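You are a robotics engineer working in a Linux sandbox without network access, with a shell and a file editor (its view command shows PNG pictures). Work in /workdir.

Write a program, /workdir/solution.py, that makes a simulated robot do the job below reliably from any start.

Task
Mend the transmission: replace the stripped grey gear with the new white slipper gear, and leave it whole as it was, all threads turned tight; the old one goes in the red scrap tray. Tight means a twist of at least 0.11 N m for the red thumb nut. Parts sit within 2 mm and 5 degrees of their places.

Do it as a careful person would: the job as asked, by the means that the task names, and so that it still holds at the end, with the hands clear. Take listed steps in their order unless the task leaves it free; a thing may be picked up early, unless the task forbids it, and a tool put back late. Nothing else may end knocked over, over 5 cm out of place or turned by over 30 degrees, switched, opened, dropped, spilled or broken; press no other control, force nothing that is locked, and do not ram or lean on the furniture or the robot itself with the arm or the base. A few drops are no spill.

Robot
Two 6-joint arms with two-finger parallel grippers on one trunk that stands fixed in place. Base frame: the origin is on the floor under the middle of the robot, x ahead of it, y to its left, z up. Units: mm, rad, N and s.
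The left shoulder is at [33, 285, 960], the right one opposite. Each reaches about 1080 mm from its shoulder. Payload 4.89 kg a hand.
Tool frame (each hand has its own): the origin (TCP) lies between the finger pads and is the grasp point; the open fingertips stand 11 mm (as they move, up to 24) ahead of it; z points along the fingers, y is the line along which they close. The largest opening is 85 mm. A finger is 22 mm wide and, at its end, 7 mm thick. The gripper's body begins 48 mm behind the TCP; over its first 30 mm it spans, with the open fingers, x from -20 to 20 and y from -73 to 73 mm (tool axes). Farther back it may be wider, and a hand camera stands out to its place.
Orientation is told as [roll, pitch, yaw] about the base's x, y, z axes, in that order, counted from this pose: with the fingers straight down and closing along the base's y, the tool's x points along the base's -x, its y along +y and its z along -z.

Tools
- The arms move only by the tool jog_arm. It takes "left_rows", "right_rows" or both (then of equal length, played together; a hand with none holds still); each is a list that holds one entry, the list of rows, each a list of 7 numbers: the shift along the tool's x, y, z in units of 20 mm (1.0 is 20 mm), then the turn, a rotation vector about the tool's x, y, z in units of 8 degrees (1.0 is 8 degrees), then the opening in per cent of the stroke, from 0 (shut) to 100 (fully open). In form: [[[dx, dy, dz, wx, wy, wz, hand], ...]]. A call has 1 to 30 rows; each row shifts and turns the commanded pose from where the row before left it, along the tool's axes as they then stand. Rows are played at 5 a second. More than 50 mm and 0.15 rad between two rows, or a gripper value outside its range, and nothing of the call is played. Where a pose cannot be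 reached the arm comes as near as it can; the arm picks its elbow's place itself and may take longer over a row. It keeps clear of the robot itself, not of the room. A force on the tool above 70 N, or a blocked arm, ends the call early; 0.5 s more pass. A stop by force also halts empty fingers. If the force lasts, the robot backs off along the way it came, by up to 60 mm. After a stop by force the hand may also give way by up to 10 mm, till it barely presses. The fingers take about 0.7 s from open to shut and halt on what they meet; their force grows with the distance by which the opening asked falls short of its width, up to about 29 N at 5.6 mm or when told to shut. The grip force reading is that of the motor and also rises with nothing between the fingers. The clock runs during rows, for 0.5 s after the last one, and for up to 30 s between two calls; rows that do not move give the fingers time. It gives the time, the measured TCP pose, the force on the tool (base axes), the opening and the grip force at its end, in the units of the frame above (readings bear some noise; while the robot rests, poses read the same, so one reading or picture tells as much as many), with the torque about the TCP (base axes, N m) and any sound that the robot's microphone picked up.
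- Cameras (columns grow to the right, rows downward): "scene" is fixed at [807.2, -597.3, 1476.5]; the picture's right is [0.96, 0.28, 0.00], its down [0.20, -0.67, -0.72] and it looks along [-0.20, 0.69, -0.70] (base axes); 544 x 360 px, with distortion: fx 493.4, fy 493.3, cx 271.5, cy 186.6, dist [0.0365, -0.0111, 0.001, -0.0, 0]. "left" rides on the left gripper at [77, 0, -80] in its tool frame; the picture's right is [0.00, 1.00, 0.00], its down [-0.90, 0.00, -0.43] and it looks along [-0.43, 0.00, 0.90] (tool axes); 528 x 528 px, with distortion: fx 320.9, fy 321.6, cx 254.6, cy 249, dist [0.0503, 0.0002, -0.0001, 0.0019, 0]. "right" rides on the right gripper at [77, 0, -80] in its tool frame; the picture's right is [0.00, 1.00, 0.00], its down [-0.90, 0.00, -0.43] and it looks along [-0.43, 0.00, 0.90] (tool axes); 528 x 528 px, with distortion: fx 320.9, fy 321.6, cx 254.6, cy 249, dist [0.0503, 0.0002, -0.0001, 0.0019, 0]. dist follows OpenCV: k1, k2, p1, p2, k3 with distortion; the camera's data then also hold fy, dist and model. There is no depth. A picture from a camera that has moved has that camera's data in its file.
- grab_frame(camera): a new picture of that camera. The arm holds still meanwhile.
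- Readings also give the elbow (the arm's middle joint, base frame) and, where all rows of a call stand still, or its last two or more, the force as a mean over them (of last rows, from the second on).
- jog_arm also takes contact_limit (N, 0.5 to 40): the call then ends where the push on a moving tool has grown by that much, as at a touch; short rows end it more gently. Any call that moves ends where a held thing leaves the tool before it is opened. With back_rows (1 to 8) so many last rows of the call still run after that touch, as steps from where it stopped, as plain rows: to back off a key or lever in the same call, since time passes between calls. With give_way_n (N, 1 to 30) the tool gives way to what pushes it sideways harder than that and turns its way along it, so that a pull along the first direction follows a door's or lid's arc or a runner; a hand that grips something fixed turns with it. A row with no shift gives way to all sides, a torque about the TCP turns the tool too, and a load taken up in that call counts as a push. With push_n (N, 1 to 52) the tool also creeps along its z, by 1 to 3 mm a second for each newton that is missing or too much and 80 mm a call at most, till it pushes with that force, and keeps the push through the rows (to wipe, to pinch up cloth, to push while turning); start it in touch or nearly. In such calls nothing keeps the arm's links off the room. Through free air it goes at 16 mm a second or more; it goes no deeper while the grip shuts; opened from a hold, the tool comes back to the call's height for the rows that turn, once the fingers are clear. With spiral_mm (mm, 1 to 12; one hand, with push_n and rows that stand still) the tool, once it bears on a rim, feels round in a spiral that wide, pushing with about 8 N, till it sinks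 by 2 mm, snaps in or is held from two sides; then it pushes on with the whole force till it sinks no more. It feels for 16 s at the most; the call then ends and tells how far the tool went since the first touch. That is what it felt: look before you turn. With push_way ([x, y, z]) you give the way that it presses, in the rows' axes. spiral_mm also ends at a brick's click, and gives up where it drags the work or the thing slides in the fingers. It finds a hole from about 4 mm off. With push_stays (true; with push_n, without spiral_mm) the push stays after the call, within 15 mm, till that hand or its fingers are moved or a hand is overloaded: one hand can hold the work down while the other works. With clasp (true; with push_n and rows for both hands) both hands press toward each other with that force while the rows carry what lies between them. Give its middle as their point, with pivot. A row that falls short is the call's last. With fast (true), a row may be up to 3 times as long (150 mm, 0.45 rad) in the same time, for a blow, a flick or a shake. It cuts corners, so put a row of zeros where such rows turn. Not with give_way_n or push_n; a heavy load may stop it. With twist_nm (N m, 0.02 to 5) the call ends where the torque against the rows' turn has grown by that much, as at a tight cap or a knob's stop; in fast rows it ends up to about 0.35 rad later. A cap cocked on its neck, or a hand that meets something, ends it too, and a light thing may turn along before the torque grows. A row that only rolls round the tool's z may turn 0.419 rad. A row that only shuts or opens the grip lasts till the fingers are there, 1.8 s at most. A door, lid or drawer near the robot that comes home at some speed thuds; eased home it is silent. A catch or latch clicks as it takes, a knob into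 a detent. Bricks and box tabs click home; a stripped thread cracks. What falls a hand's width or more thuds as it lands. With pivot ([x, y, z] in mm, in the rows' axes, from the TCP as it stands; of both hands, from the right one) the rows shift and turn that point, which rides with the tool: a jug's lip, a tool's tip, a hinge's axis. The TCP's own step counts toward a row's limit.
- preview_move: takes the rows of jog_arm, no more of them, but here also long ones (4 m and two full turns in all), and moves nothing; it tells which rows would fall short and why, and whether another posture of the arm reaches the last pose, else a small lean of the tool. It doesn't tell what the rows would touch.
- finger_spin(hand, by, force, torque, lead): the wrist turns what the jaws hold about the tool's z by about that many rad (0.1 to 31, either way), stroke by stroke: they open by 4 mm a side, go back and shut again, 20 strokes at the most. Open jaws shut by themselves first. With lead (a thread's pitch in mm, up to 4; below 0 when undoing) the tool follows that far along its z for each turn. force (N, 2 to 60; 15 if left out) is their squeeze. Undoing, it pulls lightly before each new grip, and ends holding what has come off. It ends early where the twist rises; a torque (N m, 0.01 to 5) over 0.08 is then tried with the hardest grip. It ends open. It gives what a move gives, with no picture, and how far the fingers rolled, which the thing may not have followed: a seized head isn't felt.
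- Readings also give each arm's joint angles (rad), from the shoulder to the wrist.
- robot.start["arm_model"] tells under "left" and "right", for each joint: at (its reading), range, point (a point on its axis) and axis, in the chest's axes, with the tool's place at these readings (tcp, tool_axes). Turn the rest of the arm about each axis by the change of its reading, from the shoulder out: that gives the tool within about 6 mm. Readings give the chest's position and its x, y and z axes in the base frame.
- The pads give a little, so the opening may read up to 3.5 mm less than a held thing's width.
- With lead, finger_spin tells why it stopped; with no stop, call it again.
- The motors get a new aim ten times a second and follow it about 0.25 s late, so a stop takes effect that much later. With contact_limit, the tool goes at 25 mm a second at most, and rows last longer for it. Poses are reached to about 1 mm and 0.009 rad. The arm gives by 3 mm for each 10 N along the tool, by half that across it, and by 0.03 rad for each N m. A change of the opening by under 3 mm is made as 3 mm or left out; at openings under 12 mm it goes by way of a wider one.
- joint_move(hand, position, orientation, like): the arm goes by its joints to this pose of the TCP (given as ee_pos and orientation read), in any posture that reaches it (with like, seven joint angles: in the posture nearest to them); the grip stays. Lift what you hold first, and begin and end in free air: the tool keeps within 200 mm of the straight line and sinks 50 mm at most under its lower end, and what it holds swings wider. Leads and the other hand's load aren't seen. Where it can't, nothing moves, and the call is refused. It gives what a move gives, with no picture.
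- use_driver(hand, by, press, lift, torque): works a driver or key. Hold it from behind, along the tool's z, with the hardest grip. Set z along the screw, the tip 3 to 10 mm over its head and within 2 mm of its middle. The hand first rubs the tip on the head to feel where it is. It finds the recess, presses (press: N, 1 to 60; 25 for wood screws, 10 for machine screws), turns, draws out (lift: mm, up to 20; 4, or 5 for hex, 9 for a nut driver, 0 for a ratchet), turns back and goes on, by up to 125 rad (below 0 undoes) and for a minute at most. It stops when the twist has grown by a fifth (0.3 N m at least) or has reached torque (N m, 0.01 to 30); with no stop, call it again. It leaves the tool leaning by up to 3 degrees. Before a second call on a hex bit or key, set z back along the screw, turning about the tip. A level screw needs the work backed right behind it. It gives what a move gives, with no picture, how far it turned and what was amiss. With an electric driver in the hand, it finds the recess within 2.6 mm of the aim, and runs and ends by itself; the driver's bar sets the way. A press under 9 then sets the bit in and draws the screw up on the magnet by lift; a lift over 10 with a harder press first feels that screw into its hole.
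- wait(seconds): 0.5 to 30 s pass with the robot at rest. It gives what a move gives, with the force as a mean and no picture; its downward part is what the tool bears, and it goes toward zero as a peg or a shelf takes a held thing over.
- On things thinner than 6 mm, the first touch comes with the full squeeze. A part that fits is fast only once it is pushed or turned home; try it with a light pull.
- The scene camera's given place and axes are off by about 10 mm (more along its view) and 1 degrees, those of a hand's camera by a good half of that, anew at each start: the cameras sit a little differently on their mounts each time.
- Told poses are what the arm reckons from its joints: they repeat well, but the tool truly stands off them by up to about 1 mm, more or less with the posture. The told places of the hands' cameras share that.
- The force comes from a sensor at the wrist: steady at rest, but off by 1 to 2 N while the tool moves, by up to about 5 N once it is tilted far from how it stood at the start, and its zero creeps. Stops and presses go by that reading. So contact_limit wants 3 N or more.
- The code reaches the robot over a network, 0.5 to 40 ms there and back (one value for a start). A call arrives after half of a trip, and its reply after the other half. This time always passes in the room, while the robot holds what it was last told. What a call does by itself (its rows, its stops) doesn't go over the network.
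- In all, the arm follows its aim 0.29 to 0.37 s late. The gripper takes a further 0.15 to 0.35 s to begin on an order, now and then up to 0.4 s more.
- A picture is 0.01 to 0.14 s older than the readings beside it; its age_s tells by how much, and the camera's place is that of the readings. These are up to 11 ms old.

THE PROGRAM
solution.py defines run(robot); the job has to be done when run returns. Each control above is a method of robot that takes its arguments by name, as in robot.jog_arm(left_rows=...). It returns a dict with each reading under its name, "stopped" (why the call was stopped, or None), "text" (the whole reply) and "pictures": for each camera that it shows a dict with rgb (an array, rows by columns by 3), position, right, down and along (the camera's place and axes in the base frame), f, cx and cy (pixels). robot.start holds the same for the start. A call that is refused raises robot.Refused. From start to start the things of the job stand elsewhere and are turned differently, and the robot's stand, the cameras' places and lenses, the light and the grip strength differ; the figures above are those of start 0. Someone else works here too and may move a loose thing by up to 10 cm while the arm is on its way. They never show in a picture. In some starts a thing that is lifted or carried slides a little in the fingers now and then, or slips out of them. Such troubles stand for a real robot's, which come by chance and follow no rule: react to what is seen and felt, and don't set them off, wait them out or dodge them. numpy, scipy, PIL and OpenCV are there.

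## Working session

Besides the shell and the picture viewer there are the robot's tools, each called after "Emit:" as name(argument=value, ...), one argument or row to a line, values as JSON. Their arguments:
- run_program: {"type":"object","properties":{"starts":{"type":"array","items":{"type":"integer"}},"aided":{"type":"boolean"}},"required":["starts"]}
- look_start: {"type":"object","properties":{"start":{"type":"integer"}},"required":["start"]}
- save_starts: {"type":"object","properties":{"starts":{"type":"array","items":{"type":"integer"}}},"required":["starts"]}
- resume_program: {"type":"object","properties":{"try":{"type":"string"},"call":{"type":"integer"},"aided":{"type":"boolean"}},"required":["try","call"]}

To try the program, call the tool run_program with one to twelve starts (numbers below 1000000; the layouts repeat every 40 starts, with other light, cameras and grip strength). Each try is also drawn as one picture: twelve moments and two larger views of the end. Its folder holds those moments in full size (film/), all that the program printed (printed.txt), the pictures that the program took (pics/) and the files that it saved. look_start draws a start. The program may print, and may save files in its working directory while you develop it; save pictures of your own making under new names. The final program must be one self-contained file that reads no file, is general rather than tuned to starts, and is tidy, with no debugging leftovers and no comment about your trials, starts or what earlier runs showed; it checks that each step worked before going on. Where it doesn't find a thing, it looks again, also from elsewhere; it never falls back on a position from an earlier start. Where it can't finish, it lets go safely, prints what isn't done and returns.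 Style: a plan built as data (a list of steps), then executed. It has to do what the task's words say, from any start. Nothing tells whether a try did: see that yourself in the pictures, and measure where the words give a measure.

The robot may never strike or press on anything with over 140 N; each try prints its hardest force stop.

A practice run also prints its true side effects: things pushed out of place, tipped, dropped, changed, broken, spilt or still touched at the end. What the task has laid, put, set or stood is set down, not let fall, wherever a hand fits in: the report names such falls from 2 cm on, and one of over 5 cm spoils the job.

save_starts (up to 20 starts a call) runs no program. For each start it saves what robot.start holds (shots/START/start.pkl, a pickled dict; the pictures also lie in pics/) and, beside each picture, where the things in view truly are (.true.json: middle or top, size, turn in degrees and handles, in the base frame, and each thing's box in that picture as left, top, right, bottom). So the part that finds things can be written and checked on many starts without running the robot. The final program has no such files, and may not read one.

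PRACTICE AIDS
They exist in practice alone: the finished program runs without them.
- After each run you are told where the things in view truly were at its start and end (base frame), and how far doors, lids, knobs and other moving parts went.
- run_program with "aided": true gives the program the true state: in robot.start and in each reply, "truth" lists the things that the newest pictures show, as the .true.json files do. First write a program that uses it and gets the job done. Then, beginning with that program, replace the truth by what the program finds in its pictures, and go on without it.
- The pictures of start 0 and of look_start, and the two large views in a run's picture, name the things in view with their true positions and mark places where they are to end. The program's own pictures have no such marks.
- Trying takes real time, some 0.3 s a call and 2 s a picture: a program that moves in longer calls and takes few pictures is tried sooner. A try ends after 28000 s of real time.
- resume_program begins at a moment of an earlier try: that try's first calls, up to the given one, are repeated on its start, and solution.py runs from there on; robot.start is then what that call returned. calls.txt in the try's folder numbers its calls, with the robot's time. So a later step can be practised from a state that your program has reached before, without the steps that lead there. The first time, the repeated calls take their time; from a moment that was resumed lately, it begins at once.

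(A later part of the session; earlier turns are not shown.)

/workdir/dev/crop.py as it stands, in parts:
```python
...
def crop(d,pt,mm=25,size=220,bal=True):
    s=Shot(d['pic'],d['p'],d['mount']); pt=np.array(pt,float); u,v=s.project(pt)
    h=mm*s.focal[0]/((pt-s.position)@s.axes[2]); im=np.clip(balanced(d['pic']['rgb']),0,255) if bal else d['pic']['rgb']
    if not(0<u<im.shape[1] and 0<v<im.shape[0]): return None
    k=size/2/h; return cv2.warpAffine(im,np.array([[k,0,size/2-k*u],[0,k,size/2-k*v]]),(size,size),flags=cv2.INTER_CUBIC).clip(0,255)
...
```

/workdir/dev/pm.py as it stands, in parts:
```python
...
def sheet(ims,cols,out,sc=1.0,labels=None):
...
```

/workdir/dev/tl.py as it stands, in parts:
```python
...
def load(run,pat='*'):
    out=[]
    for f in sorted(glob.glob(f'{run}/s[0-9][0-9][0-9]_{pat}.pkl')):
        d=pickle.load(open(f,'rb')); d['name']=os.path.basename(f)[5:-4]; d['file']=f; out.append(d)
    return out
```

```bash
cd /workdir/runs; f=$(find 023_start317 -name log.txt); awk '/== LANDED spring/,/== FAILED spring/' $f | cut -c1-200 | grep -v "^.*  pic " | head -90
```

```text
[291.6 #170] == LANDED spring
[292.5 #171] l recover>free_the_hand [675.2  41.4 970.3] yaw -0.00 gap 85.1 sq 0.1 f [ 0.7 -0.6  0.3] tw 0.01 
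[293.5 #172] l recover>free_the_hand>rise [675.2  41.5 970.3] yaw -0.00 gap 85.1 sq 0.1 f [ 0.8 -0.4  0.2] tw 0.01 
[295.1 #173] l recover>feel_for>hover [687.   49.9 870.8] yaw -0.00 gap 85.1 sq 0.0 f [ 0.3 -0.3  1.4] tw 0.02 
[296.6 #175] l recover>feel_for>reach_for [687.1  49.9 870.8] yaw -0.00 gap 28.2 sq 0.0 f [ 0.2 -0.3  1.3] tw 0.02 
[297.6 #176] l recover>feel_for>reach_for>centre_on [686.9  48.2 870.6] yaw -0.00 gap 28.2 sq 0.0 f [ 0.3 -0.7  0.7] tw 0.02 
[298.7 #177] l recover>feel_for>reach_for>centre_on [686.5  49.2 870.6] yaw -0.00 gap 28.2 sq 0.2 f [ 0.5 -0.4  0.2] tw -0.01 
[299.7 #178] l recover>feel_for>reach_for>centre_on [687.7  49.2 870.8] yaw -0.00 gap 28.2 sq 0.0 f [0.  0.1 0.7] tw 0.0 
[301.7 #179] l recover>feel_for>reach_for [687.7  49.2 838.4] yaw -0.00 gap 28.2 sq 0.1 f [ 0.1 -0.2  0.4] tw 0.03 
[302.9 #180] l recover>feel_for [687.7  49.1 838.4] yaw -0.00 gap 8.0 sq 0.0 f [ 0.1 -0.2  0.6] tw 0.03 
[304.8 #181] l recover>feel_for>let_go [687.2  48.9 873.2] yaw -0.00 gap 28.2 sq 0.0 f [0.6 0.4 0.1] tw -0.01 
[305.8 #182] l recover>search>wide_looks>hover>rise [687.3  49.  880.8] yaw -0.00 gap 28.2 sq 0.0 f [ 0.2 -0.1  0.4] tw 0.0 
[307.6 #183] l recover>search>wide_looks>hover [675.4  42.  880.7] yaw -0.00 gap 85.1 sq 0.0 f [ 0.9 -0.6  0.4] tw 0.0 
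[307.6 #184]       find spring.loose None score 0.67/0.85 span 200
[309.2 #185] l recover>search>wide_looks>hover [674.9  41.3 880.7] yaw 1.60 gap 85.1 sq 0.0 f [ 0.5 -0.3  0.9] tw -0.01 
[310.4 #186] l recover>search>wide_looks>hover [674.9  41.2 880.8] yaw 1.60 gap 85.1 sq 0.1 f [ 0.5 -0.5  0.8] tw -0.01 
[310.4 #187]       find spring.loose None score 0.58/0.85 span 200
[312.0 #188] l recover>search>wide_looks>hover [675.1  41.2 971.2] yaw 1.60 gap 85.1 sq 0.0 f [ 0.4 -0.5  0.5] tw 0.0 
[312.0 #189]       find spring.loose None score 0.76/0.85 span 200
[314.3 #190] l recover>search>wide_looks>hover [675.   41.3 971. ] yaw -1.60 gap 85.1 sq 0.1 f [ 0.2 -1.   0.6] tw -0.01 
[315.6 #191] l recover>search>wide_looks>hover [675.1  41.3 971.1] yaw -1.60 gap 85.1 sq 0.0 f [ 0.2 -1.2  0.7] tw -0.01 
[315.6 #192]       find spring.loose None score 0.75/0.85 span 200
[319.7 #193] l recover>search>wide_looks>stand_aside [ 449.9  450.5 1080.9] yaw -0.00 gap 85.1 sq 0.1 f [ 0.7 -0.5  0.8] tw 0.01 
[319.7 #194]       find spring.loose None score 0.65/0.85 span 400
[323.7 #195] l recover>search>wide_looks>hover [857.5  61.2 970.4] yaw -0.00 gap 85.1 sq 0.2 f [-0.2  0.2  0.8] tw 0.03 
[323.7 #196]       find spring.loose None score 0.52/0.85 span 220
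[325.7 #197] l recover>search>wide_looks>hover [784.7 222.3 970.6] yaw -0.00 gap 85.1 sq 0.0 f [0.1 0.1 0.3] tw 0.02 
[325.7 #198]       find spring.loose None score 0.48/0.85 span 220
[327.9 #199] l recover>search>wide_looks>hover [585.  222.6 970.7] yaw -0.00 gap 85.1 sq 0.1 f [ 0.7 -0.3  0.1] tw 0.01 
[327.9 #200]       find spring.loose None score 0.39/0.85 span 220
[330.1 #201] l recover>search>wide_looks>hover [484.8  49.2 971. ] yaw -0.00 gap 85.1 sq 0.2 f [0.5 0.  0.7] tw -0.01 
[330.1 #202]       find spring.loose None score 0.81/0.85 span 220
[332.3 #203] l recover>search>wide_looks>hover [ 585.1 -123.9  970.3] yaw -0.00 gap 85.1 sq 0.1 f [ 0.1 -0.1  0.3] tw 0.02 
[332.3 #204]       find spring.loose None score 0.74/0.85 span 220
[334.3 #205] l recover>search>wide_looks>hover [ 759.1 -104.4  971. ] yaw -0.00 gap 85.1 sq 0.1 f [ 1.2 -0.8  0. ] tw 0.0 
[334.3 #206]       find spring.loose None score 0.55/0.85 span 220
[336.5 #207] l recover>stand_up>find_tumbled>wide_looks>hover [674.8  41.5 881. ] yaw -0.00 gap 85.1 sq 0.0 f [-0.2  0.1  0.5] tw 0.03 
[340.2 #209] l recover>stand_up>find_tumbled>hover [584.3 -22.7 880.8] yaw -1.60 gap 85.1 sq 0.1 f [0.8 0.3 0.6] tw -0.01 
[341.6 #211] l recover>stand_up>find_tumbled>hover [584.1 -22.6 880.8] yaw 0.00 gap 85.1 sq 0.1 f [0.7 0.1 1.1] tw 0.03 
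[342.9 #212] l recover>stand_up>find_tumbled>hover [584.3 -22.6 880.9] yaw -0.00 gap 85.1 sq 0.0 f [0.8 0.2 1. ] tw 0.03 
[344.4 #214] l recover>stand_up>find_tumbled>hover [584.3 -22.7 880.9] yaw 1.60 gap 85.1 sq 0.1 f [ 0.5 -0.5  0.8] tw 0.0 
[345.6 #215] l recover>stand_up>find_tumbled>hover [584.3 -22.7 880.9] yaw 1.60 gap 85.1 sq 0.1 f [ 0.3 -0.5  0.6] tw -0.01 
[345.6 #216]       pose spring from [583.2 -23.3 756. ] (array([583.1, -24.5, 756.7]), array([23.1, 97.3, -1.7]), 'tilt 90')
[349.1 #217] l recover>stand_up>grip_tumbled [581.6 -27.9 823.3] yaw 1.34 gap 27.2 sq 0.0 f [0.8 0.2 0.8] tw 0.04 
[350.1 #218] l recover>stand_up>grip_tumbled>centre_on [582.7 -27.3 823.5] yaw 1.34 gap 27.2 sq 0.0 f [0.4 0.1 0.6] tw 0.01 
[351.1 #219] l recover>stand_up>grip_tumbled>centre_on [581.9 -28.4 823.8] yaw 1.34 gap 27.2 sq 0.1 f [ 0.  -0.1  0.9] tw 0.01 
[352.2 #220] l recover>stand_up>grip_tumbled>centre_on [582.1 -28.7 823.8] yaw 1.34 gap 27.2 sq 0.0 f [ 0.3 -0.4  0.6] tw 0.01 
[353.4 #221] l recover>stand_up>grip_tumbled [582.3 -28.6 818.3] yaw 1.34 gap 27.2 sq 0.1 f [-0.2 -0.4  0.2] tw 0.03 stopped in row 3 (left hand): TOUCH
[354.6 #222] l recover>stand_up>grip_tumbled [582.8 -28.5 820.5] yaw 1.34 gap 0.0 sq 28.2 f [0.8 0.1 4.3] tw 0.01 
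[354.6 #222] SETBACK the fingers missed the spring
[356.3 #223] l recover>free_the_hand [582.9 -28.6 820.5] yaw 1.34 gap 12.2 sq 0.0 f [ 0.7 -0.4  0.2] tw 0.0 
[357.7 #224] l recover>free_the_hand>rise [582.  -28.3 880.1] yaw 1.34 gap 12.2 sq 0.1 f [ 0.5 -0.4  0.2] tw -0.01 
[359.1 #225] l recover>search>wide_looks>hover [581.8 -28.4 880.1] yaw -0.00 gap 12.2 sq 0.0 f [ 0.5 -0.3  0.4] tw 0.02 
[360.9 #226] l recover>search>wide_looks>hover [582.4 -23.8 880.1] yaw -0.00 gap 85.1 sq 0.1 f [0.3 0.1 0.3] tw 0.02 
[360.9 #227]       TRUE cover [611.0, -50.0, 775.0] yaw -45.0 tilt 0
[360.9 #227]       find spring.loose None score 0.69/0.85 span 200
[362.5 #228] l recover>search>wide_looks>hover [582.2 -23.8 880. ] yaw 1.60 gap 85.1 sq 0.1 f [ 1.  -0.4  0.6] tw 0.01 
[363.8 #229] l recover>search>wide_looks>hover [582.2 -23.8 880.1] yaw 1.60 gap 85.1 sq 0.0 f [ 0.7 -0.4  0.4] tw 0.01 
[363.8 #230]       find spring.loose None score 0.65/0.85 span 200
[365.3 #231] l recover>search>wide_looks>hover [582.4 -23.7 970. ] yaw 1.60 gap 85.1 sq 0.0 f [ 0.7 -0.5  0. ] tw 0.01 
[365.3 #232]       find spring.loose None score 0.65/0.85 span 200
[367.7 #233] l recover>search>wide_looks>hover [582.8 -23.2 970.3] yaw -1.60 gap 85.1 sq 0.0 f [ 0.4 -0.4 -0.5] tw 0.0 
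[368.9 #234] l recover>search>wide_looks>hover [582.8 -23.3 970.2] yaw -1.60 gap 85.1 sq 0.0 f [ 0.5 -0.4 -0.4] tw 0.0 
[368.9 #235]       find spring.loose None score 0.73/0.85 span 200
[373.3 #236] l recover>search>wide_looks>stand_aside [ 449.4  449.9 1080.7] yaw 0.00 gap 85.1 sq 0.0 f [ 0.6 -1.1  0.5] tw 0.02 
[373.3 #237]       find spring.loose None score 0.65/0.85 span 400
[377.4 #238] l recover>search>wide_looks>hover [856.7  61.1 969.6] yaw 0.00 gap 85.1 sq 0.0 f [0.2 0.  0.5] tw 0.01 
[377.4 #239]       find spring.loose None score 0.53/0.85 span 220
[379.4 #240] l recover>search>wide_looks>hover [784.4 222.2 970.7] yaw 0.00 gap 85.1 sq 0.1 f [ 0.4 -0.3  0.5] tw 0.0 
[379.4 #241]       find spring.loose None score 0.48/0.85 span 220
[381.6 #242] l recover>search>wide_looks>hover [584.1 222.3 970.3] yaw 0.00 gap 85.1 sq 0.0 f [ 0.9 -0.7  0.4] tw 0.01 
[381.6 #243]       find spring.loose None score 0.35/0.85 span 220
[383.8 #244] l recover>search>wide_looks>hover [484.2  48.7 971. ] yaw 0.00 gap 85.1 sq 0.0 f [ 0.6 -0.4 -0.2] tw 0.0 
[383.8 #245]       find spring.loose None score 0.84/0.85 span 220
[386.0 #246] l recover>search>wide_looks>hover [ 584.2 -124.3  970.3] yaw 0.00 gap 85.1 sq 0.1 f [ 0.3 -0.4  0.5] tw -0.01 
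[386.0 #247]       find spring.loose None score 0.74/0.85 span 220
[388.0 #248] l recover>search>wide_looks>hover [ 759.  -105.   969.8] yaw 0.00 gap 85.1 sq 0.0 f [ 0.4 -0.2  0.6] tw 0.03 
[388.0 #249]       find spring.loose None score 0.52/0.85 span 220
[390.4 #250] l recover>stand_up>find_tumbled>wide_looks>hover [581.8 -23.8 880.1] yaw 0.00 gap 85.1 sq 0.1 f [0.4 0.2 1.1] tw 0.03 
[391.9 #252] l recover>stand_up>find_tumbled>hover [581.8 -24.  880.2] yaw -1.60 gap 85.1 sq 0.1 f [ 0.6 -0.4  1. ] tw 0.01 
[393.1 #253] l recover>stand_up>find_tumbled>hover [580.5 -22.4 880.4] yaw -1.60 gap 85.1 sq 0.0 f [ 0.9 -0.5  0.7] tw 0.01 
[394.6 #255] l recover>stand_up>find_tumbled>hover [580.  -22.9 880.4] yaw 0.00 gap 85.1 sq 0.0 f [ 0.5 -0.6  0.7] tw 0.01 
[395.8 #256] l recover>stand_up>find_tumbled>hover [580.  -22.9 880.6] yaw -0.00 gap 85.1 sq 0.0 f [ 0.6 -0.7  0.5] tw 0.02 
[397.3 #258] l recover>stand_up>find_tumbled>hover [580.2 -23.  880.8] yaw 1.60 gap 85.1 sq 0.0 f [ 0.7 -0.7  0.4] tw -0.01 
[398.6 #259] l recover>stand_up>find_tumbled>hover [580.3 -23.  880.9] yaw 1.60 gap 85.1 sq 0.1 f [ 0.6 -0.6  0.3] tw -0.01 
[398.6 #260]       pose spring from [583.2 -23.3 756. ] (array([581.4, -23.8, 756.8]), array([-30.2, -95.3,   2.5]), 'tilt 88')
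[402.1 #261] l recover>stand_up>grip_tumbled [579.  -27.  822.8] yaw 1.26 gap 26.9 sq 0.0 f [ 0.7 -0.3  0.7] tw 0.01 
[403.1 #262] l recover>stand_up>grip_tumbled>centre_on [580.7 -27.5 822.6] yaw 1.26 gap 26.9 sq 0.1 f [0.1 0.  1.1] tw 0.0 
[404.2 #263] l recover>stand_up>grip_tumbled>centre_on [580.4 -27.5 822.9] yaw 1.26 gap 26.9 sq 0.1 f [0.5 0.3 0.8] tw 0.0 
[405.3 #264] l recover>stand_up>grip_tumbled [580.9 -27.6 821.2] yaw 1.26 gap 26.9 sq 0.0 f [0.4 0.  1.2] tw 0.01 stopped in row 3 (left hand): TOUCH
```

```bash
cd /workdir/runs; f=$(find 023_start319 -name log.txt); awk '/== LANDED plate/,/SETBACK/' $f | cut -c1-200 | grep -v "^.*  pic " | head -50
```

```text
[528.4 #374] == LANDED plate
[529.2 #375] r recover>free_the_hand [770.1  -0.8 969.8] yaw 0.01 gap 85.1 sq 0.1 f [ 0.  -0.5  0. ] tw 0.0 
[530.3 #376] r recover>free_the_hand>rise [770.   -0.8 969.8] yaw 0.01 gap 85.1 sq 0.1 f [ 0.  -0.3 -0.1] tw 0.0 
[531.7 #377] r recover>search>wide_looks>hover [770.4  -0.9 879.4] yaw 0.01 gap 85.1 sq 0.1 f [-0.1 -0.4  0.3] tw 0.01 
[531.7 #378]       find pressure plate.loose [817.4   2.1] score 0.70/0.68 span 200
[533.2 #379] r recover>see_closely>hover [817.6   3.8 879.7] yaw 0.01 gap 85.1 sq 0.1 f [-0.2 -0.6  0.5] tw 0.01 
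[533.2 #380]       find pressure plate.loose [816.9   2.4] score 0.84/0.68 span 20
[534.5 #381] r pick_up>hover [817.6   3.7 880. ] yaw -1.00 gap 85.1 sq 0.1 f [ 0.3 -0.4  0.3] tw 0.01 
[535.7 #382] r pick_up>hover [817.6   3.7 880. ] yaw -0.99 gap 85.1 sq 0.1 f [ 0.2 -0.4  0.5] tw 0.01 
[535.7 #383]       find pressure plate.loose [816.5   0.8] score 0.93/0.68 span 140
[537.4 #384] r pick_up [817.5   1.8 843.4] yaw -0.99 gap 30.4 sq 0.1 f [ 0.2 -0.5  0. ] tw 0.01 
[540.2 #385] r pick_up [816.9   1.5 797.4] yaw -0.99 gap 30.4 sq 0.2 f [ 0.3 -0.5  0.5] tw 0.04 
[540.2 #386]       find pressure plate.loose None score 0.51/0.68 span 100
[542.5 #387] r pick_up>hover [817.    1.8 797.7] yaw 2.21 gap 30.4 sq 0.1 f [ 0.2 -0.3  0.2] tw 0.02 
[543.9 #388] r pick_up>hover [817.1   2.  879.7] yaw 2.20 gap 85.1 sq 0.1 f [ 0.  -0.4  0. ] tw 0.0 
[543.9 #389]       find pressure plate.loose [814.2   3.3] score 0.92/0.68 span 140
[545.6 #390] r pick_up [815.1   4.3 843.4] yaw 2.20 gap 30.4 sq 0.1 f [ 0.3 -0.4  0.2] tw 0.02 
[548.4 #391] r pick_up [815.2   4.3 797.2] yaw 2.20 gap 30.4 sq 0.0 f [ 0.4 -0.6  0.9] tw 0.04 
[548.4 #392]       find pressure plate.loose None score 0.57/0.68 span 100
[550.8 #393] r pick_up>hover [814.8   4.3 797.9] yaw -0.80 gap 30.4 sq 0.1 f [ 0.5 -0.5  0.4] tw 0.02 
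[552.8 #394] r pick_up>hover [814.7   4.4 879.6] yaw -0.80 gap 85.1 sq 0.1 f [ 0.1 -0.5  0.3] tw 0.01 
[552.8 #395]       find pressure plate.loose [816.8   0.9] score 0.91/0.68 span 140
[554.5 #396] r pick_up [817.2   2.  843.5] yaw -0.80 gap 30.1 sq 0.0 f [ 0.1 -0.5  0.4] tw 0.02 
[557.3 #397] r pick_up [817.3   2.4 797.6] yaw -0.80 gap 30.1 sq 0.1 f [ 0.  -0.5  0.6] tw 0.03 
[557.3 #398]       find pressure plate.loose None score 0.53/0.68 span 100
[559.7 #399] r pick_up>hover [817.5   1.7 797.6] yaw 2.20 gap 30.1 sq 0.0 f [ 0.2 -0.5  0.1] tw 0.01 
[561.7 #400] r pick_up>hover [817.3   2.  879.3] yaw 2.20 gap 84.8 sq 0.2 f [ 0.2 -0.3 -0.1] tw 0.01 
[561.7 #401]       find pressure plate.loose [814.2   3.2] score 0.92/0.68 span 140
[563.4 #402] r pick_up [815.4   4.3 842.9] yaw 2.20 gap 30.1 sq 0.2 f [ 0.3 -0.4  0.2] tw 0.01 
[566.2 #403] r pick_up [815.    4.4 796.6] yaw 2.20 gap 30.1 sq 0.1 f [ 0.5 -0.6  0.5] tw 0.04 
[566.2 #404]       find pressure plate.loose None score 0.58/0.68 span 100
[568.5 #405] r pick_up>hover [815.2   4.5 797.5] yaw -0.80 gap 30.1 sq 0.1 f [ 0.1 -0.7  0.2] tw 0.01 
[570.5 #406] r pick_up>hover [814.5   4.2 879.1] yaw -0.79 gap 85.1 sq 0.1 f [ 0.5 -0.5  0.3] tw 0.01 
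[570.5 #407]       find pressure plate.loose [817.   1.] score 0.92/0.68 span 140
[572.1 #408] r pick_up [817.7   2.3 842.9] yaw -0.79 gap 30.1 sq 0.0 f [ 0.4 -0.8  0.3] tw 0.01 
[575.0 #409] r pick_up [817.6   2.3 797.1] yaw -0.79 gap 30.1 sq 0.1 f [ 0.2 -0.7  0.4] tw 0.02 
[575.0 #410]       find pressure plate.loose None score 0.54/0.68 span 100
[577.3 #411] r pick_up>hover [818.    1.9 796.8] yaw 2.21 gap 30.1 sq 0.0 f [ 0.5 -0.5  0.2] tw 0.01 
[578.7 #412] r pick_up>hover [817.5   2.  879.2] yaw 2.21 gap 85.1 sq 0.0 f [ 0.2 -0.2  0. ] tw 0.0 
[578.7 #413]       find pressure plate.loose [814.3   3. ] score 0.92/0.68 span 140
[580.5 #414] r pick_up [814.7   4.  842.5] yaw 2.21 gap 30.1 sq 0.0 f [ 0.1 -0.7  0.5] tw 0.0 
[583.3 #415] r pick_up [814.7   4.1 796.9] yaw 2.21 gap 30.1 sq 0.0 f [ 0.2 -0.6  0.6] tw 0.03 
[583.3 #416]       find pressure plate.loose None score 0.58/0.68 span 100
[585.6 #417] r pick_up>hover [814.7   4.  796.8] yaw -0.80 gap 30.1 sq 0.0 f [ 0.4 -0.8  0.5] tw 0.02 
[587.0 #418] r pick_up>hover [815.    4.4 879. ] yaw -0.80 gap 85.1 sq 0.0 f [ 0.1 -0.5  0.5] tw 0.02 
[587.0 #419]       find pressure plate.loose [817.    0.9] score 0.91/0.68 span 140
[588.6 #420] r pick_up [817.4   2.1 842.5] yaw -0.80 gap 30.1 sq 0.1 f [ 0.4 -0.5  0.5] tw 0.04 
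[591.4 #421] r pick_up [817.3   2.3 796.8] yaw -0.80 gap 30.1 sq 0.1 f [ 0.5 -0.6  0.6] tw 0.05 
[591.4 #422]       find pressure plate.loose None score 0.54/0.68 span 100
[593.7 #423] r pick_up>hover [817.7   1.9 796.6] yaw 2.20 gap 30.1 sq 0.0 f [ 0.3 -0.5  0.7] tw 0.04 
```

```bash
cd /workdir/runs; f=$(find 023_start319 -name log.txt); awk '/== LANDED plate/,/== FAILED/' $f | cut -c1-200 | grep -E "SETBACK|pose|stand_up|TRUE|find" | grep -v "hover \[" | tail -62 | cut -c1-150 | grep -v "find pressure plate.loose None score 0.5" | head -50; ls 023_start319 | head -5; ls 023_start319/*.pkl | tail -30 | head -12
```

```text
[635.3 #449] r recover>stand_up [ 755.7 -214.7  801.7] yaw -0.60 gap 27.5 sq 40.0 f [ 0.4 -0.9  0.7] tw 0.02 
[638.0 #450] r recover>stand_up [ 755.3 -214.7  777.7] yaw -0.60 gap 27.5 sq 39.7 f [ 0.1 -0.5  1.7] tw 0.03 stopped in row 11 (right hand): TOUCH
[640.0 #451] r recover>stand_up [ 755.3 -214.7  777.7] yaw -0.60 gap 43.2 sq 0.1 f [ 0.2 -0.9  1. ] tw 0.03 
[641.8 #452] r recover>stand_up>rise [ 755.1 -214.9  879.7] yaw -0.60 gap 43.2 sq 0.0 f [ 0.1 -0.9  0.2] tw 0.02 
[644.8 #455]   pic 109 recover>stand_up>see_closely>hover>look
[644.8 #455]       find pressure plate.loose [ 756.5 -214.4] score 0.86/0.68 span 60
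[646.1 #457]       find pressure plate.loose [ 756.6 -214.3] score 0.87/0.68 span 140
[650.4 #460]       find pressure plate.loose None score 0.62/0.68 span 100
[653.0 #463]       find pressure plate.loose [ 756.4 -215.5] score 0.94/0.68 span 140
[660.4 #469]       find pressure plate.loose [ 756.3 -214.1] score 0.88/0.68 span 140
[665.0 #472]       find pressure plate.loose None score 0.61/0.68 span 100
[667.5 #475]       find pressure plate.loose [ 756.4 -215.6] score 0.93/0.68 span 140
[674.5 #481]       find pressure plate.loose [ 756.5 -214.4] score 0.88/0.68 span 140
[678.9 #484]       find pressure plate.loose None score 0.61/0.68 span 100
[682.0 #487]       find pressure plate.loose [ 756.6 -215.6] score 0.93/0.68 span 140
[688.9 #493]       find pressure plate.loose [ 756.5 -214.5] score 0.88/0.68 span 140
[693.3 #496]       find pressure plate.loose None score 0.60/0.68 span 100
[695.8 #499]       find pressure plate.loose [ 756.2 -215.5] score 0.93/0.68 span 140
[700.2 #502] SETBACK the pressure plate does not stay where it is seen
[705.7 #507]   pic 126 recover>stand_up>find_tumbled>wide_looks>hover>look
[708.4 #510]   pic 127 recover>stand_up>find_tumbled>hover>look
[711.1 #513]   pic 128 recover>stand_up>find_tumbled>hover>look
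[713.8 #516]   pic 129 recover>stand_up>find_tumbled>hover>look
[713.8 #516]       pose pressure plate from [ 754.  -215.7  757. ] (array([ 755. , -214.2,  759.2]), array([  6.2,  -6.5, -99.6]), 'tilt 174')
[713.8 #516]       find pressure plate.loose [ 755.2 -213.1] score 0.94/0.68 span 4
[713.8 #516]       find pressure plate.loose [ 753.7 -214.5] score 0.87/0.68 span 4
[713.8 #516]       find pressure plate.loose [ 754.9 -215.7] score 0.94/0.68 span 4
[720.2 #517] r recover>stand_up>grip_tumbled [ 755.9 -213.1  823.4] yaw -0.79 gap 41.9 sq 0.1 f [ 0.1 -0.6  0.6] tw 0.03 
[721.2 #518] r recover>stand_up>grip_tumbled>centre_on [ 754.7 -213.8  823.2] yaw -0.79 gap 41.9 sq 0.1 f [ 0.  -0.5  0.7] tw 0.01 
[722.2 #519] r recover>stand_up>grip_tumbled>centre_on [ 754.9 -214.8  823.3] yaw -0.79 gap 41.9 sq 0.1 f [ 0.  -0.2  0.4] tw 0.01 
[723.2 #520] r recover>stand_up>grip_tumbled>centre_on [ 755.2 -214.5  823.6] yaw -0.79 gap 41.9 sq 0.0 f [-0.1 -0.7  0.7] tw 0.01 
[726.2 #521] r recover>stand_up>grip_tumbled [ 755.2 -214.3  777.8] yaw -0.79 gap 41.9 sq 0.0 f [-0.1 -0.6  0.7] tw 0.03 
[727.6 #522] r recover>stand_up>grip_tumbled [ 755.2 -214.3  777.8] yaw -0.79 gap 28.0 sq 40.1 f [ 0.1 -0.5  0.5] tw 0.04 
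[730.7 #523] r recover>stand_up>grip_tumbled>lift [ 755.  -214.1  882.4] yaw -0.79 gap 28.0 sq 40.5 f [ 0.1 -0.6  0.1] tw 0.03 
[731.7 #524] r recover>stand_up [ 753.  -232.7  882.8] yaw -0.79 gap 28.0 sq 39.4 f [-0.3 -0.1  0.4] tw 0.02 
[733.3 #525] r recover>stand_up [ 753.  -232.5  801.6] yaw -0.79 gap 28.0 sq 39.8 f [ 0.3 -0.3  0.6] tw 0.02 
[735.9 #526] r recover>stand_up [ 753.  -232.6  778. ] yaw -0.79 gap 28.0 sq 39.9 f [ 0.  -0.7  0.9] tw 0.04 stopped in row 10 (right hand): TOUCH
[737.7 #527] r recover>stand_up [ 753.  -232.6  778. ] yaw -0.79 gap 44.8 sq 0.0 f [-0.1 -0.7  0.5] tw 0.04 
[739.5 #528] r recover>stand_up>rise [ 752.7 -232.6  880.2] yaw -0.79 gap 44.8 sq 0.1 f [ 0.3 -0.5  0.2] tw 0.02 
[742.3 #531]   pic 130 recover>stand_up>see_closely>hover>look
[742.3 #531]       find pressure plate.loose [ 755.  -232.4] score 0.86/0.68 span 60
[743.6 #533]       find pressure plate.loose [ 754.8 -232.4] score 0.88/0.68 span 140
[748.0 #536]       find pressure plate.loose None score 0.60/0.68 span 100
[751.2 #539]       find pressure plate.loose [ 754.2 -233.9] score 0.94/0.68 span 140
[758.2 #545]       find pressure plate.loose [ 754.6 -232.3] score 0.85/0.68 span 140
[762.6 #548]       find pressure plate.loose None score 0.60/0.68 span 100
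[765.1 #551]       find pressure plate.loose [ 754.4 -233.8] score 0.93/0.68 span 140
[772.0 #557]       find pressure plate.loose [ 754.8 -232.5] score 0.83/0.68 span 140
[776.3 #560]       find pressure plate.loose None score 0.60/0.68 span 100
[778.8 #563]       find pressure plate.loose [ 754.8 -233.7] score 0.94/0.68 span 140
calls.txt
film
film.png
log.txt
map.png
023_start319/s117_pick_up-look.pkl
023_start319/s118_pick_up-hover-look.pkl
023_start319/s119_pick_up-look.pkl
023_start319/s120_pick_up-hover-look.pkl
023_start319/s121_pick_up-look.pkl
023_start319/s122_pick_up-hover-look.pkl
023_start319/s123_pick_up-look.pkl
023_start319/s124_pick_up-hover-look.pkl
023_start319/s125_pick_up-look.pkl
023_start319/s126_recover-stand_up-find_tumbled-wide_looks-hover-look.pkl
023_start319/s127_recover-stand_up-find_tumbled-hover-look.pkl
023_start319/s128_recover-stand_up-find_tumbled-hover-look.pkl
```

```bash
cd /workdir/dev; cat pm.py crop.py tl.py
```

```text
import sys,cv2,numpy as np,pickle,glob
def sheet(ims,cols,out,sc=1.0,labels=None):
    r=[]
    for i,im in enumerate(ims):
        im=np.ascontiguousarray(im)
        if im.ndim==2: im=np.dstack([im]*3)
        im=im.astype(np.uint8)
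        if sc!=1: im=cv2.resize(im,None,fx=sc,fy=sc,interpolation=cv2.INTER_CUBIC if sc>1 else cv2.INTER_AREA)
        if r and im.shape!=r[0].shape: im=cv2.resize(im,r[0].shape[1::-1])
        if labels: cv2.putText(im,labels[i],(3,13),0,0.42,(255,255,0),1)
        r.append(im)
    while len(r)%cols: r.append(np.zeros_like(r[0]))
    cv2.imwrite(out,np.vstack([np.hstack(r[i:i+cols]) for i in range(0,len(r),cols)])[...,::-1])
if __name__=='__main__':
    out,cols,sc,crop=sys.argv[1],int(sys.argv[2]),float(sys.argv[3]),sys.argv[4]
    ims=[];lab=[]
    for f in sys.argv[5:]:
        im=pickle.load(open(f,'rb'))['pic']['rgb']
        if crop!='-': x0,y0,x1,y1=map(int,crop.split(',')); im=im[y0:y1,x0:x1]
        ims.append(im); p=f.split('/'); lab.append(p[-2].split('start')[-1]+' '+p[-1][1:-4])
    sheet(ims,cols,out,sc,lab)
import sys; sys.path.insert(0,'/workdir/dev')
from main import *
from tl import *
from pm import sheet
def crop(d,pt,mm=25,size=220,bal=True):
    s=Shot(d['pic'],d['p'],d['mount']); pt=np.array(pt,float); u,v=s.project(pt)
    h=mm*s.focal[0]/((pt-s.position)@s.axes[2]); im=np.clip(balanced(d['pic']['rgb']),0,255) if bal else d['pic']['rgb']
    if not(0<u<im.shape[1] and 0<v<im.shape[0]): return None
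    k=size/2/h; return cv2.warpAffine(im,np.array([[k,0,size/2-k*u],[0,k,size/2-k*v]]),(size,size),flags=cv2.INTER_CUBIC).clip(0,255)
if __name__=='__main__':
    ims=[];lab=[]
    for d in load('/workdir/runs/019_start121')[45:54]:
        if d['side']!='scene': ims.append(crop(d,[742,124,761],22)); lab.append(d['file'].split('/')[-1][:4])
    ims=ims[:6];lab=lab[:6]
    for d in load('/workdir/runs/019_start32','fit*')[5:14]:
        c=crop(d,[867,-130,758],40)
        if c is not None and len(ims)<12: ims.append(c); lab.append(d['file'].split('/')[-1][:4])
    sheet(ims,6,'/tmp/a.png',1,lab)
import pickle,glob,os,numpy as np,time
np.set_printoptions(precision=2,suppress=True,linewidth=200)
def load(run,pat='*'):
    out=[]
    for f in sorted(glob.glob(f'{run}/s[0-9][0-9][0-9]_{pat}.pkl')):
        d=pickle.load(open(f,'rb')); d['name']=os.path.basename(f)[5:-4]; d['file']=f; out.append(d)
    return out
```

```bash
cd /workdir/dev; python3 - <<'E'
from crop import *
ims=[];lab=[]
D=load('/workdir/runs/023_start319')
for d in D:
    n=int(d['file'].split('/')[-1][1:4])
    if n in (110,111,112,113,127,128,129):
        c=crop(d,[755.5,-214.5,756],26); ims.append(c); lab.append(str(n))
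D=load('/workdir/runs/023_start318')
k=0
for d in D:
    t=d['truth'].get('plate')
    if t and t[0][2]<760 and d['side']!='scene' and 'pick_up' in d['name'] and np.hypot(*(np.array(t[0][:2])-d['p'][:2]))<10 and k<3:
        ims.append(crop(d,t[0],26)); lab.append('up'); k+=1
sheet(ims,5,'/tmp/a.png',1.2,lab)
E
```

```text
(no output)
```

View /tmp/a.png

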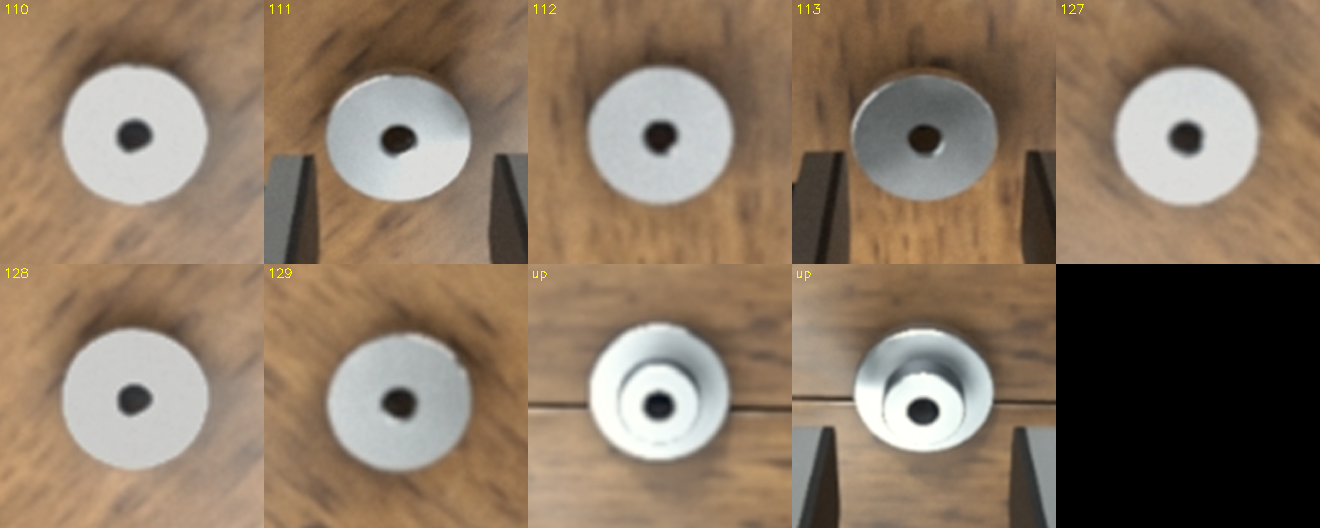

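```bash
cd /workdir/runs; f=023_start317/log.txt; awk '/== LANDED old/,/== FAILED old/' $f | cut -c1-230 | grep -E "SETBACK|pose|grip_tumbled |feel_for|TRUE|stopped" | grep -v centre_on | head -24; echo; f=023_start315/log.txt; awk '/== LANDED cover/,/== OK cover/' $f | cut -c1-200 | grep -E "SETBACK|pose|grip_tumbled |pick_up|TRUE|stopped|find cover.loose \[" | grep -v -E "centre_on|pic " | head -30;  echo; f=023_start314/log.txt; awk '/== LANDED nut/,/== OK nut/' $f | cut -c1-200 | grep -E "SETBACK|pose|grip_tumbled |pick_up|TRUE|stopped|find thumb nut.loose \[" | grep -v -E "centre_on|pic " | head -12; grep -B3 "SETBACK a move" $f | cut -c1-400
```

```text
[539.3 #367] l recover>feel_for>hover [684.5  50.1 869.9] yaw 0.00 gap 85.1 sq 0.0 f [ 0.8 -0.3  0.7] tw 0.0 
[539.3 #368]   pic 91 recover>feel_for>hover>look
[540.6 #369] l recover>feel_for>reach_for [684.5  50.  870. ] yaw 0.00 gap 68.5 sq 0.1 f [ 0.9 -0.2  0.6] tw 0.0 
[544.6 #371] l recover>feel_for>reach_for [686.2  48.8 814.9] yaw 0.00 gap 68.5 sq 0.1 f [ 0.9 -0.1  1.7] tw 0.02 
[546.2 #372] l recover>feel_for [686.3  48.8 814.9] yaw 0.00 gap 48.3 sq 0.1 f [ 1.  -0.1  1.8] tw 0.02 
[548.3 #373] l recover>feel_for>let_go [686.5  48.6 849.7] yaw 0.00 gap 68.5 sq 0.1 f [-0.2 -0.1  0.1] tw -0.02 
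[551.3 #376]       TRUE old [700.0, 46.0, 816.0] yaw -72.0 tilt 73
[589.9 #407]       pose grey gear from [733.2  50.7 756. ] None
[603.9 #417]       pose grey gear from [595.2 -63.3 756. ] (array([601.8, -55.2, 762.8]), array([-12. , -31.8, -94. ]), 'tilt 160')
[609.5 #418] l recover>stand_up>grip_tumbled [599.7 -55.2 825.1] yaw 0.01 gap 67.2 sq 0.1 f [ 0.9 -0.5  1. ] tw 0.02 
[615.8 #422] l recover>stand_up>grip_tumbled [602.6 -55.2 783.4] yaw 0.01 gap 67.2 sq 0.2 f [ 0.7 -0.5  1.4] tw 0.03 stopped in row 12 (left hand): TOUCH
[617.2 #423] l recover>stand_up>grip_tumbled [603.9 -55.  799.1] yaw 0.01 gap 33.3 sq 0.0 f [ 1.2 -1.1  1.9] tw -0.02 stops so far: 1, the hardest at 70 N stopped in row 1 (left hand): the force on the tool passed its limit at 70 
[618.5 #424] SETBACK a move was stopped on its way
[623.2 #428]       TRUE cover [606.0, -55.0, 775.0] yaw -45.0 tilt 0
[661.2 #460]       pose grey gear from [641.2  56.7 756. ] (array([640.9,  68.8, 776.8]), array([ 75.1, -66. ,  -2.1]), 'tilt 91')
[667.7 #461] l recover>stand_up>grip_tumbled [637.1  71.8 835.2] yaw -0.72 gap 67.2 sq 0.0 f [ 0.3 -0.5  1. ] tw 0.03 stops so far: 1, the hardest at 70 N
[673.8 #465] l recover>stand_up>grip_tumbled [638.6  71.3 790.6] yaw -0.72 gap 67.2 sq 0.1 f [ 0.3 -0.7  3. ] tw 0.04 stops so far: 1, the hardest at 70 N
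[675.7 #466] l recover>stand_up>grip_tumbled [638.1  70.6 797.2] yaw -0.72 gap 0.0 sq 28.4 f [-2.5 -1.1 17.9] tw 0.0 stops so far: 1, the hardest at 70 N
[675.7 #466] SETBACK the fingers missed the grey gear
[766.2 #538]       pose grey gear from [595.2 -65.3 756. ] (array([599.6, -60. , 771.8]), array([-60.4, -37.5,  70.3]), 'tilt 45')
[770.8 #539] l recover>stand_up>grip_tumbled [595.9 -62.6 830.2] yaw 0.56 gap 67.2 sq 0.0 f [ 0.3 -0.7  1.4] tw 0.02 stops so far: 1, the hardest at 70 N
[774.8 #541] l recover>stand_up>grip_tumbled [596.5 -61.9 785.1] yaw 0.56 gap 67.2 sq 0.0 f [ 0.8 -0.7  1.9] tw 0.02 stops so far: 1, the hardest at 70 N
[776.8 #542] l recover>stand_up>grip_tumbled [597.4 -62.9 798.7] yaw 0.57 gap 32.3 sq 36.0 f [-4.9  0.  32.2] tw 0.04 stops so far: 1, the hardest at 70 N
[785.4 #546] l recover>stand_up [672.5 234.9 815.1] yaw 0.41 gap 29.1 sq 31.4 f [0.  0.1 2.1] tw 0.05 stops so far: 1, the hardest at 70 N stopped in row 2 (left hand): TOUCH

[ 77.2 #60]       find cover.loose [893.5 230.9] score 0.51/0.49 span 220
[210.2 #151]       pose cover from [870.9 202.7 777.5] (array([903.5, 218.4, 780.8]), array([99.9, -1.8, -4.2]), 'tilt 92')
[216.0 #152] l recover>stand_up>grip_tumbled [906.6 217.5 844.8] yaw -0.01 gap 47.4 sq 0.0 f [ 0.7  0.3 -0.4] tw 0.0 
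[221.3 #156] l recover>stand_up>grip_tumbled [905.6 219.  820.4] yaw -0.01 gap 47.7 sq 0.3 f [0.6 1.5 0.9] tw 0.01 stopped in row 9 (left hand): TOUCH
[222.7 #157] l recover>stand_up>grip_tumbled [905.2 218.5 820.5] yaw -0.01 gap 0.0 sq 26.5 f [ 0.   0.6 -0.4] tw 0.0 
[222.7 #157] SETBACK the fingers missed the cover
[227.2 #161]       TRUE cover [875.0, 222.0, 775.0] yaw -55.0 tilt 0
[227.2 #161]       find cover.loose [875.4 221. ] score 0.65/0.49 span 200
[228.5 #163]       find cover.loose [875.7 221. ] score 0.67/0.49 span 20
[230.4 #164] l pick_up>hover [876.  220.3 880.6] yaw 0.40 gap 84.8 sq 0.3 f [ 0.4 -0.4 -0.7] tw 0.0 
[230.4 #165]       find cover.loose [875.6 221.2] score 0.73/0.49 span 140
[231.9 #166] l pick_up [876.1 220.4 872.6] yaw 0.41 gap 46.7 sq 0.0 f [ 0.5  0.4 -0.7] tw 0.0 
[234.1 #167] l pick_up [876.  220.3 838.7] yaw 0.41 gap 46.7 sq 0.0 f [ 0.6  0.  -0.9] tw 0.0 
[234.1 #168]       find cover.loose [875.6 221.2] score 0.71/0.49 span 100
[235.0 #169] l pick_up>take_hold>reach_for [875.9 220.3 838.7] yaw 0.41 gap 46.7 sq 0.0 f [ 0.2  0.5 -0.9] tw 0.0 
[240.1 #173] l pick_up>take_hold>reach_for [874.9 221.4 807.4] yaw 0.41 gap 46.7 sq 0.0 f [ 0.2 -0.4 -0.4] tw 0.01 
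[241.9 #174] l pick_up>take_hold>grip [875.1 221.5 807.8] yaw 0.41 gap 29.4 sq 32.8 f [0.1 0.1 1. ] tw 0.02 
[244.7 #175] l pick_up>lift [875.  221.4 900.1] yaw 0.41 gap 29.4 sq 33.0 f [-0.2  0.1 -0.4] tw -0.03 
[251.1 #178] l park>set_down [622.9 -57.8 807.7] yaw 0.01 gap 29.4 sq 32.5 f [0.8 0.7 0.9] tw 0.01 stopped in row 11 (left hand): TOUCH
[255.2 #181]       TRUE cover [623.0, -57.0, 775.0] yaw -77.0 tilt 0
[255.2 #181]       find cover.loose [623.2 -57.7] score 0.62/0.49 span 15

[149.0 #85]       find thumb nut.loose [659.5  73. ] score -0.13/0.80 span 200
[150.6 #87]       find thumb nut.loose [659.8  73. ] score -0.09/0.80 span 20
[152.5 #88] l pick_up>hover [660.4  72.5 880.3] yaw 0.40 gap 85.2 sq 0.1 f [0.1 0.6 0.2] tw -0.01 
[152.5 #89]       find thumb nut.loose [659.6  73. ] score -0.04/0.80 span 140
[154.1 #90] l pick_up [660.4  72.6 840.7] yaw 0.40 gap 34.8 sq 0.0 f [ 0.4 -0.1  0.5] tw 0.0 
[156.7 #91] l pick_up [660.2  72.6 799.2] yaw 0.40 gap 34.8 sq 0.1 f [0.1 0.3 0.8] tw 0.0 
[156.7 #92]       find thumb nut.loose [659.5  73.2] score -0.20/0.80 span 100
[157.6 #93] l pick_up>take_hold>reach_for [660.2  72.6 799.3] yaw 0.40 gap 34.8 sq 0.1 f [0.3 0.3 0.8] tw 0.0 
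[160.5 #95] l pick_up>take_hold>reach_for [659.7  73.4 779.1] yaw 0.40 gap 34.8 sq 0.6 f [0.1 0.6 1.5] tw 0.03 stopped in row 5 (left hand): TOUCH
[160.5 #95] SETBACK the fingers met something on their way to the thumb nut
[173.3 #108]       pose thumb nut from [660.8  73.9 762. ] (array([659.5,  73. , 757.2]), array([ 9.9, -4.5, 99.4]), 'tilt 6')
[173.3 #108]       find thumb nut.loose [659.5  72.6] score 0.00/0.80 span 4
[430.8 #283] l _drop [719.7 268.2 886.7] yaw 0.21 gap 52.0 sq 34.9 f [ 0.8  0.1 -0.1] tw 0.01 
[433.3 #284] l _drop [719.1 268.1 886.7] yaw 0.20 gap 52.0 sq 34.7 f [ 1.2 -0.8 -1.5] tw -0.11 left hand out of reach, approached as far as the arm can: row 9 (row 9: joint 3 at its end (1 is at the shoulder); short by 1.0 mm and 0.087 rad)
[434.6 #285] l _drop>settle [719.2 268.1 886.9] yaw 0.20 gap 52.0 sq 35.0 f [ 1.3 -0.9 -1.3] tw -0.12 
[434.6 #285] SETBACK a move was stopped on its way
```

```bash
cd /workdir/runs; f=023_start319/log.txt; awk '/== LANDED nut/,/== OK nut/' $f | cut -c1-150 | grep -E "SETBACK|pose|grip_tumbled |TRUE|stopped|find thumb nut.loose" | grep -v -E "centre_on|pic " | head -50
```

```text
[149.8 #88]       find thumb nut.loose None score 0.40/0.80 span 200
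[152.6 #91]       find thumb nut.loose None score 0.54/0.80 span 200
[154.2 #93]       find thumb nut.loose [770.6  43.3] score 0.14/0.80 span 200
[158.1 #95]       find thumb nut.loose None score 0.39/0.80 span 20
[160.8 #98]       find thumb nut.loose None score 0.46/0.80 span 20
[173.6 #108]       pose thumb nut from [772.   44.3 762. ] (array([770.4,  42.5, 756.5]), array([-19.1,   7.1, -97.9]), 'tilt 168')
[173.6 #108]       find thumb nut.loose None score 0.65/0.80 span 4
[173.6 #108]       find thumb nut.loose None score 0.35/0.80 span 4
[173.6 #108]       find thumb nut.loose None score 0.48/0.80 span 4
[181.7 #109] r recover>stand_up>grip_tumbled [772.7  45.6 880.2] yaw -2.19 gap 34.4 sq 0.1 f [ 0.2 -0.3 -0.3] tw 0.02 
[183.1 #110] r recover>stand_up>grip_tumbled [772.4  45.4 822.8] yaw -2.19 gap 34.4 sq 0.0 f [ 0.4 -0.4  0.2] tw 0.01 
[189.3 #114] r recover>stand_up>grip_tumbled [773.   45.9 777.3] yaw -2.19 gap 34.4 sq 0.2 f [ 0.3 -0.4  0.4] tw 0.02 
[190.8 #115] r recover>stand_up>grip_tumbled [773.1  45.9 777.3] yaw -2.19 gap 20.8 sq 39.9 f [ 0.3 -0.4  0.3] tw 0.02 
[202.2 #119] r recover>stand_up [ 714.7 -195.7  778.5] yaw -0.59 gap 20.8 sq 40.4 f [ 4.6 -1.9 -0.4] tw 0.13 stopped in row 10 (right hand): TOUCH
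[210.3 #124]       TRUE nut [695.0, -183.0, 755.0] yaw 63.0 tilt 180
[210.3 #124]       find thumb nut.loose [ 695.4 -182.5] score 0.26/0.80 span 60
[211.6 #126]       find thumb nut.loose None score 0.36/0.80 span 140
[212.9 #128]       find thumb nut.loose None score 0.36/0.80 span 200
[215.7 #131]       find thumb nut.loose None score 0.31/0.80 span 200
[217.2 #133]       find thumb nut.loose [ 695.2 -182.5] score 0.07/0.80 span 200
[219.8 #136]       find thumb nut.loose None score 0.35/0.80 span 140
[222.2 #139]       find thumb nut.loose None score 0.33/0.80 span 200
[225.0 #142]       find thumb nut.loose None score 0.42/0.80 span 200
[226.6 #144]       find thumb nut.loose [ 695.  -182.4] score 0.13/0.80 span 200
[229.6 #147]       find thumb nut.loose None score 0.36/0.80 span 140
[230.9 #149]       find thumb nut.loose None score 0.31/0.80 span 200
[233.7 #152]       find thumb nut.loose None score 0.44/0.80 span 200
[235.2 #154]       find thumb nut.loose [ 695.1 -182. ] score 0.06/0.80 span 200
[237.8 #157]       find thumb nut.loose None score 0.29/0.80 span 140
[240.2 #160]       find thumb nut.loose None score 0.32/0.80 span 200
[242.9 #163]       find thumb nut.loose None score 0.36/0.80 span 200
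[244.5 #165]       find thumb nut.loose [ 695.1 -182.3] score 0.15/0.80 span 200
[247.5 #168]       find thumb nut.loose None score 0.36/0.80 span 140
[248.8 #170]       find thumb nut.loose None score 0.38/0.80 span 200
[251.6 #173]       find thumb nut.loose None score 0.35/0.80 span 200
[253.1 #175]       find thumb nut.loose [ 695.2 -182.3] score 0.18/0.80 span 200
[255.7 #178]       find thumb nut.loose None score 0.34/0.80 span 140
[258.1 #181]       find thumb nut.loose None score 0.42/0.80 span 200
[260.8 #184]       find thumb nut.loose None score 0.35/0.80 span 200
[262.4 #186]       find thumb nut.loose [ 695.1 -182.3] score 0.25/0.80 span 200
[265.4 #189]       find thumb nut.loose None score 0.41/0.80 span 140
[266.7 #191]       find thumb nut.loose None score 0.42/0.80 span 200
[269.4 #194]       find thumb nut.loose None score 0.39/0.80 span 200
[271.0 #196]       find thumb nut.loose [ 695.1 -182.2] score 0.20/0.80 span 200
[273.6 #199]       find thumb nut.loose None score 0.37/0.80 span 140
[275.9 #202]       find thumb nut.loose None score 0.41/0.80 span 200
[278.7 #205]       find thumb nut.loose None score 0.37/0.80 span 200
[280.2 #207]       find thumb nut.loose [ 695.  -182.1] score 0.07/0.80 span 200
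[280.2 #207] SETBACK the thumb nut does not stay where it is seen
[293.1 #221]       pose thumb nut from [ 696.  -181.7  762. ] (array([ 695.2, -182.4,  755.6]), array([ -6.9,   8.4, -99.4]), 'tilt 173')
```

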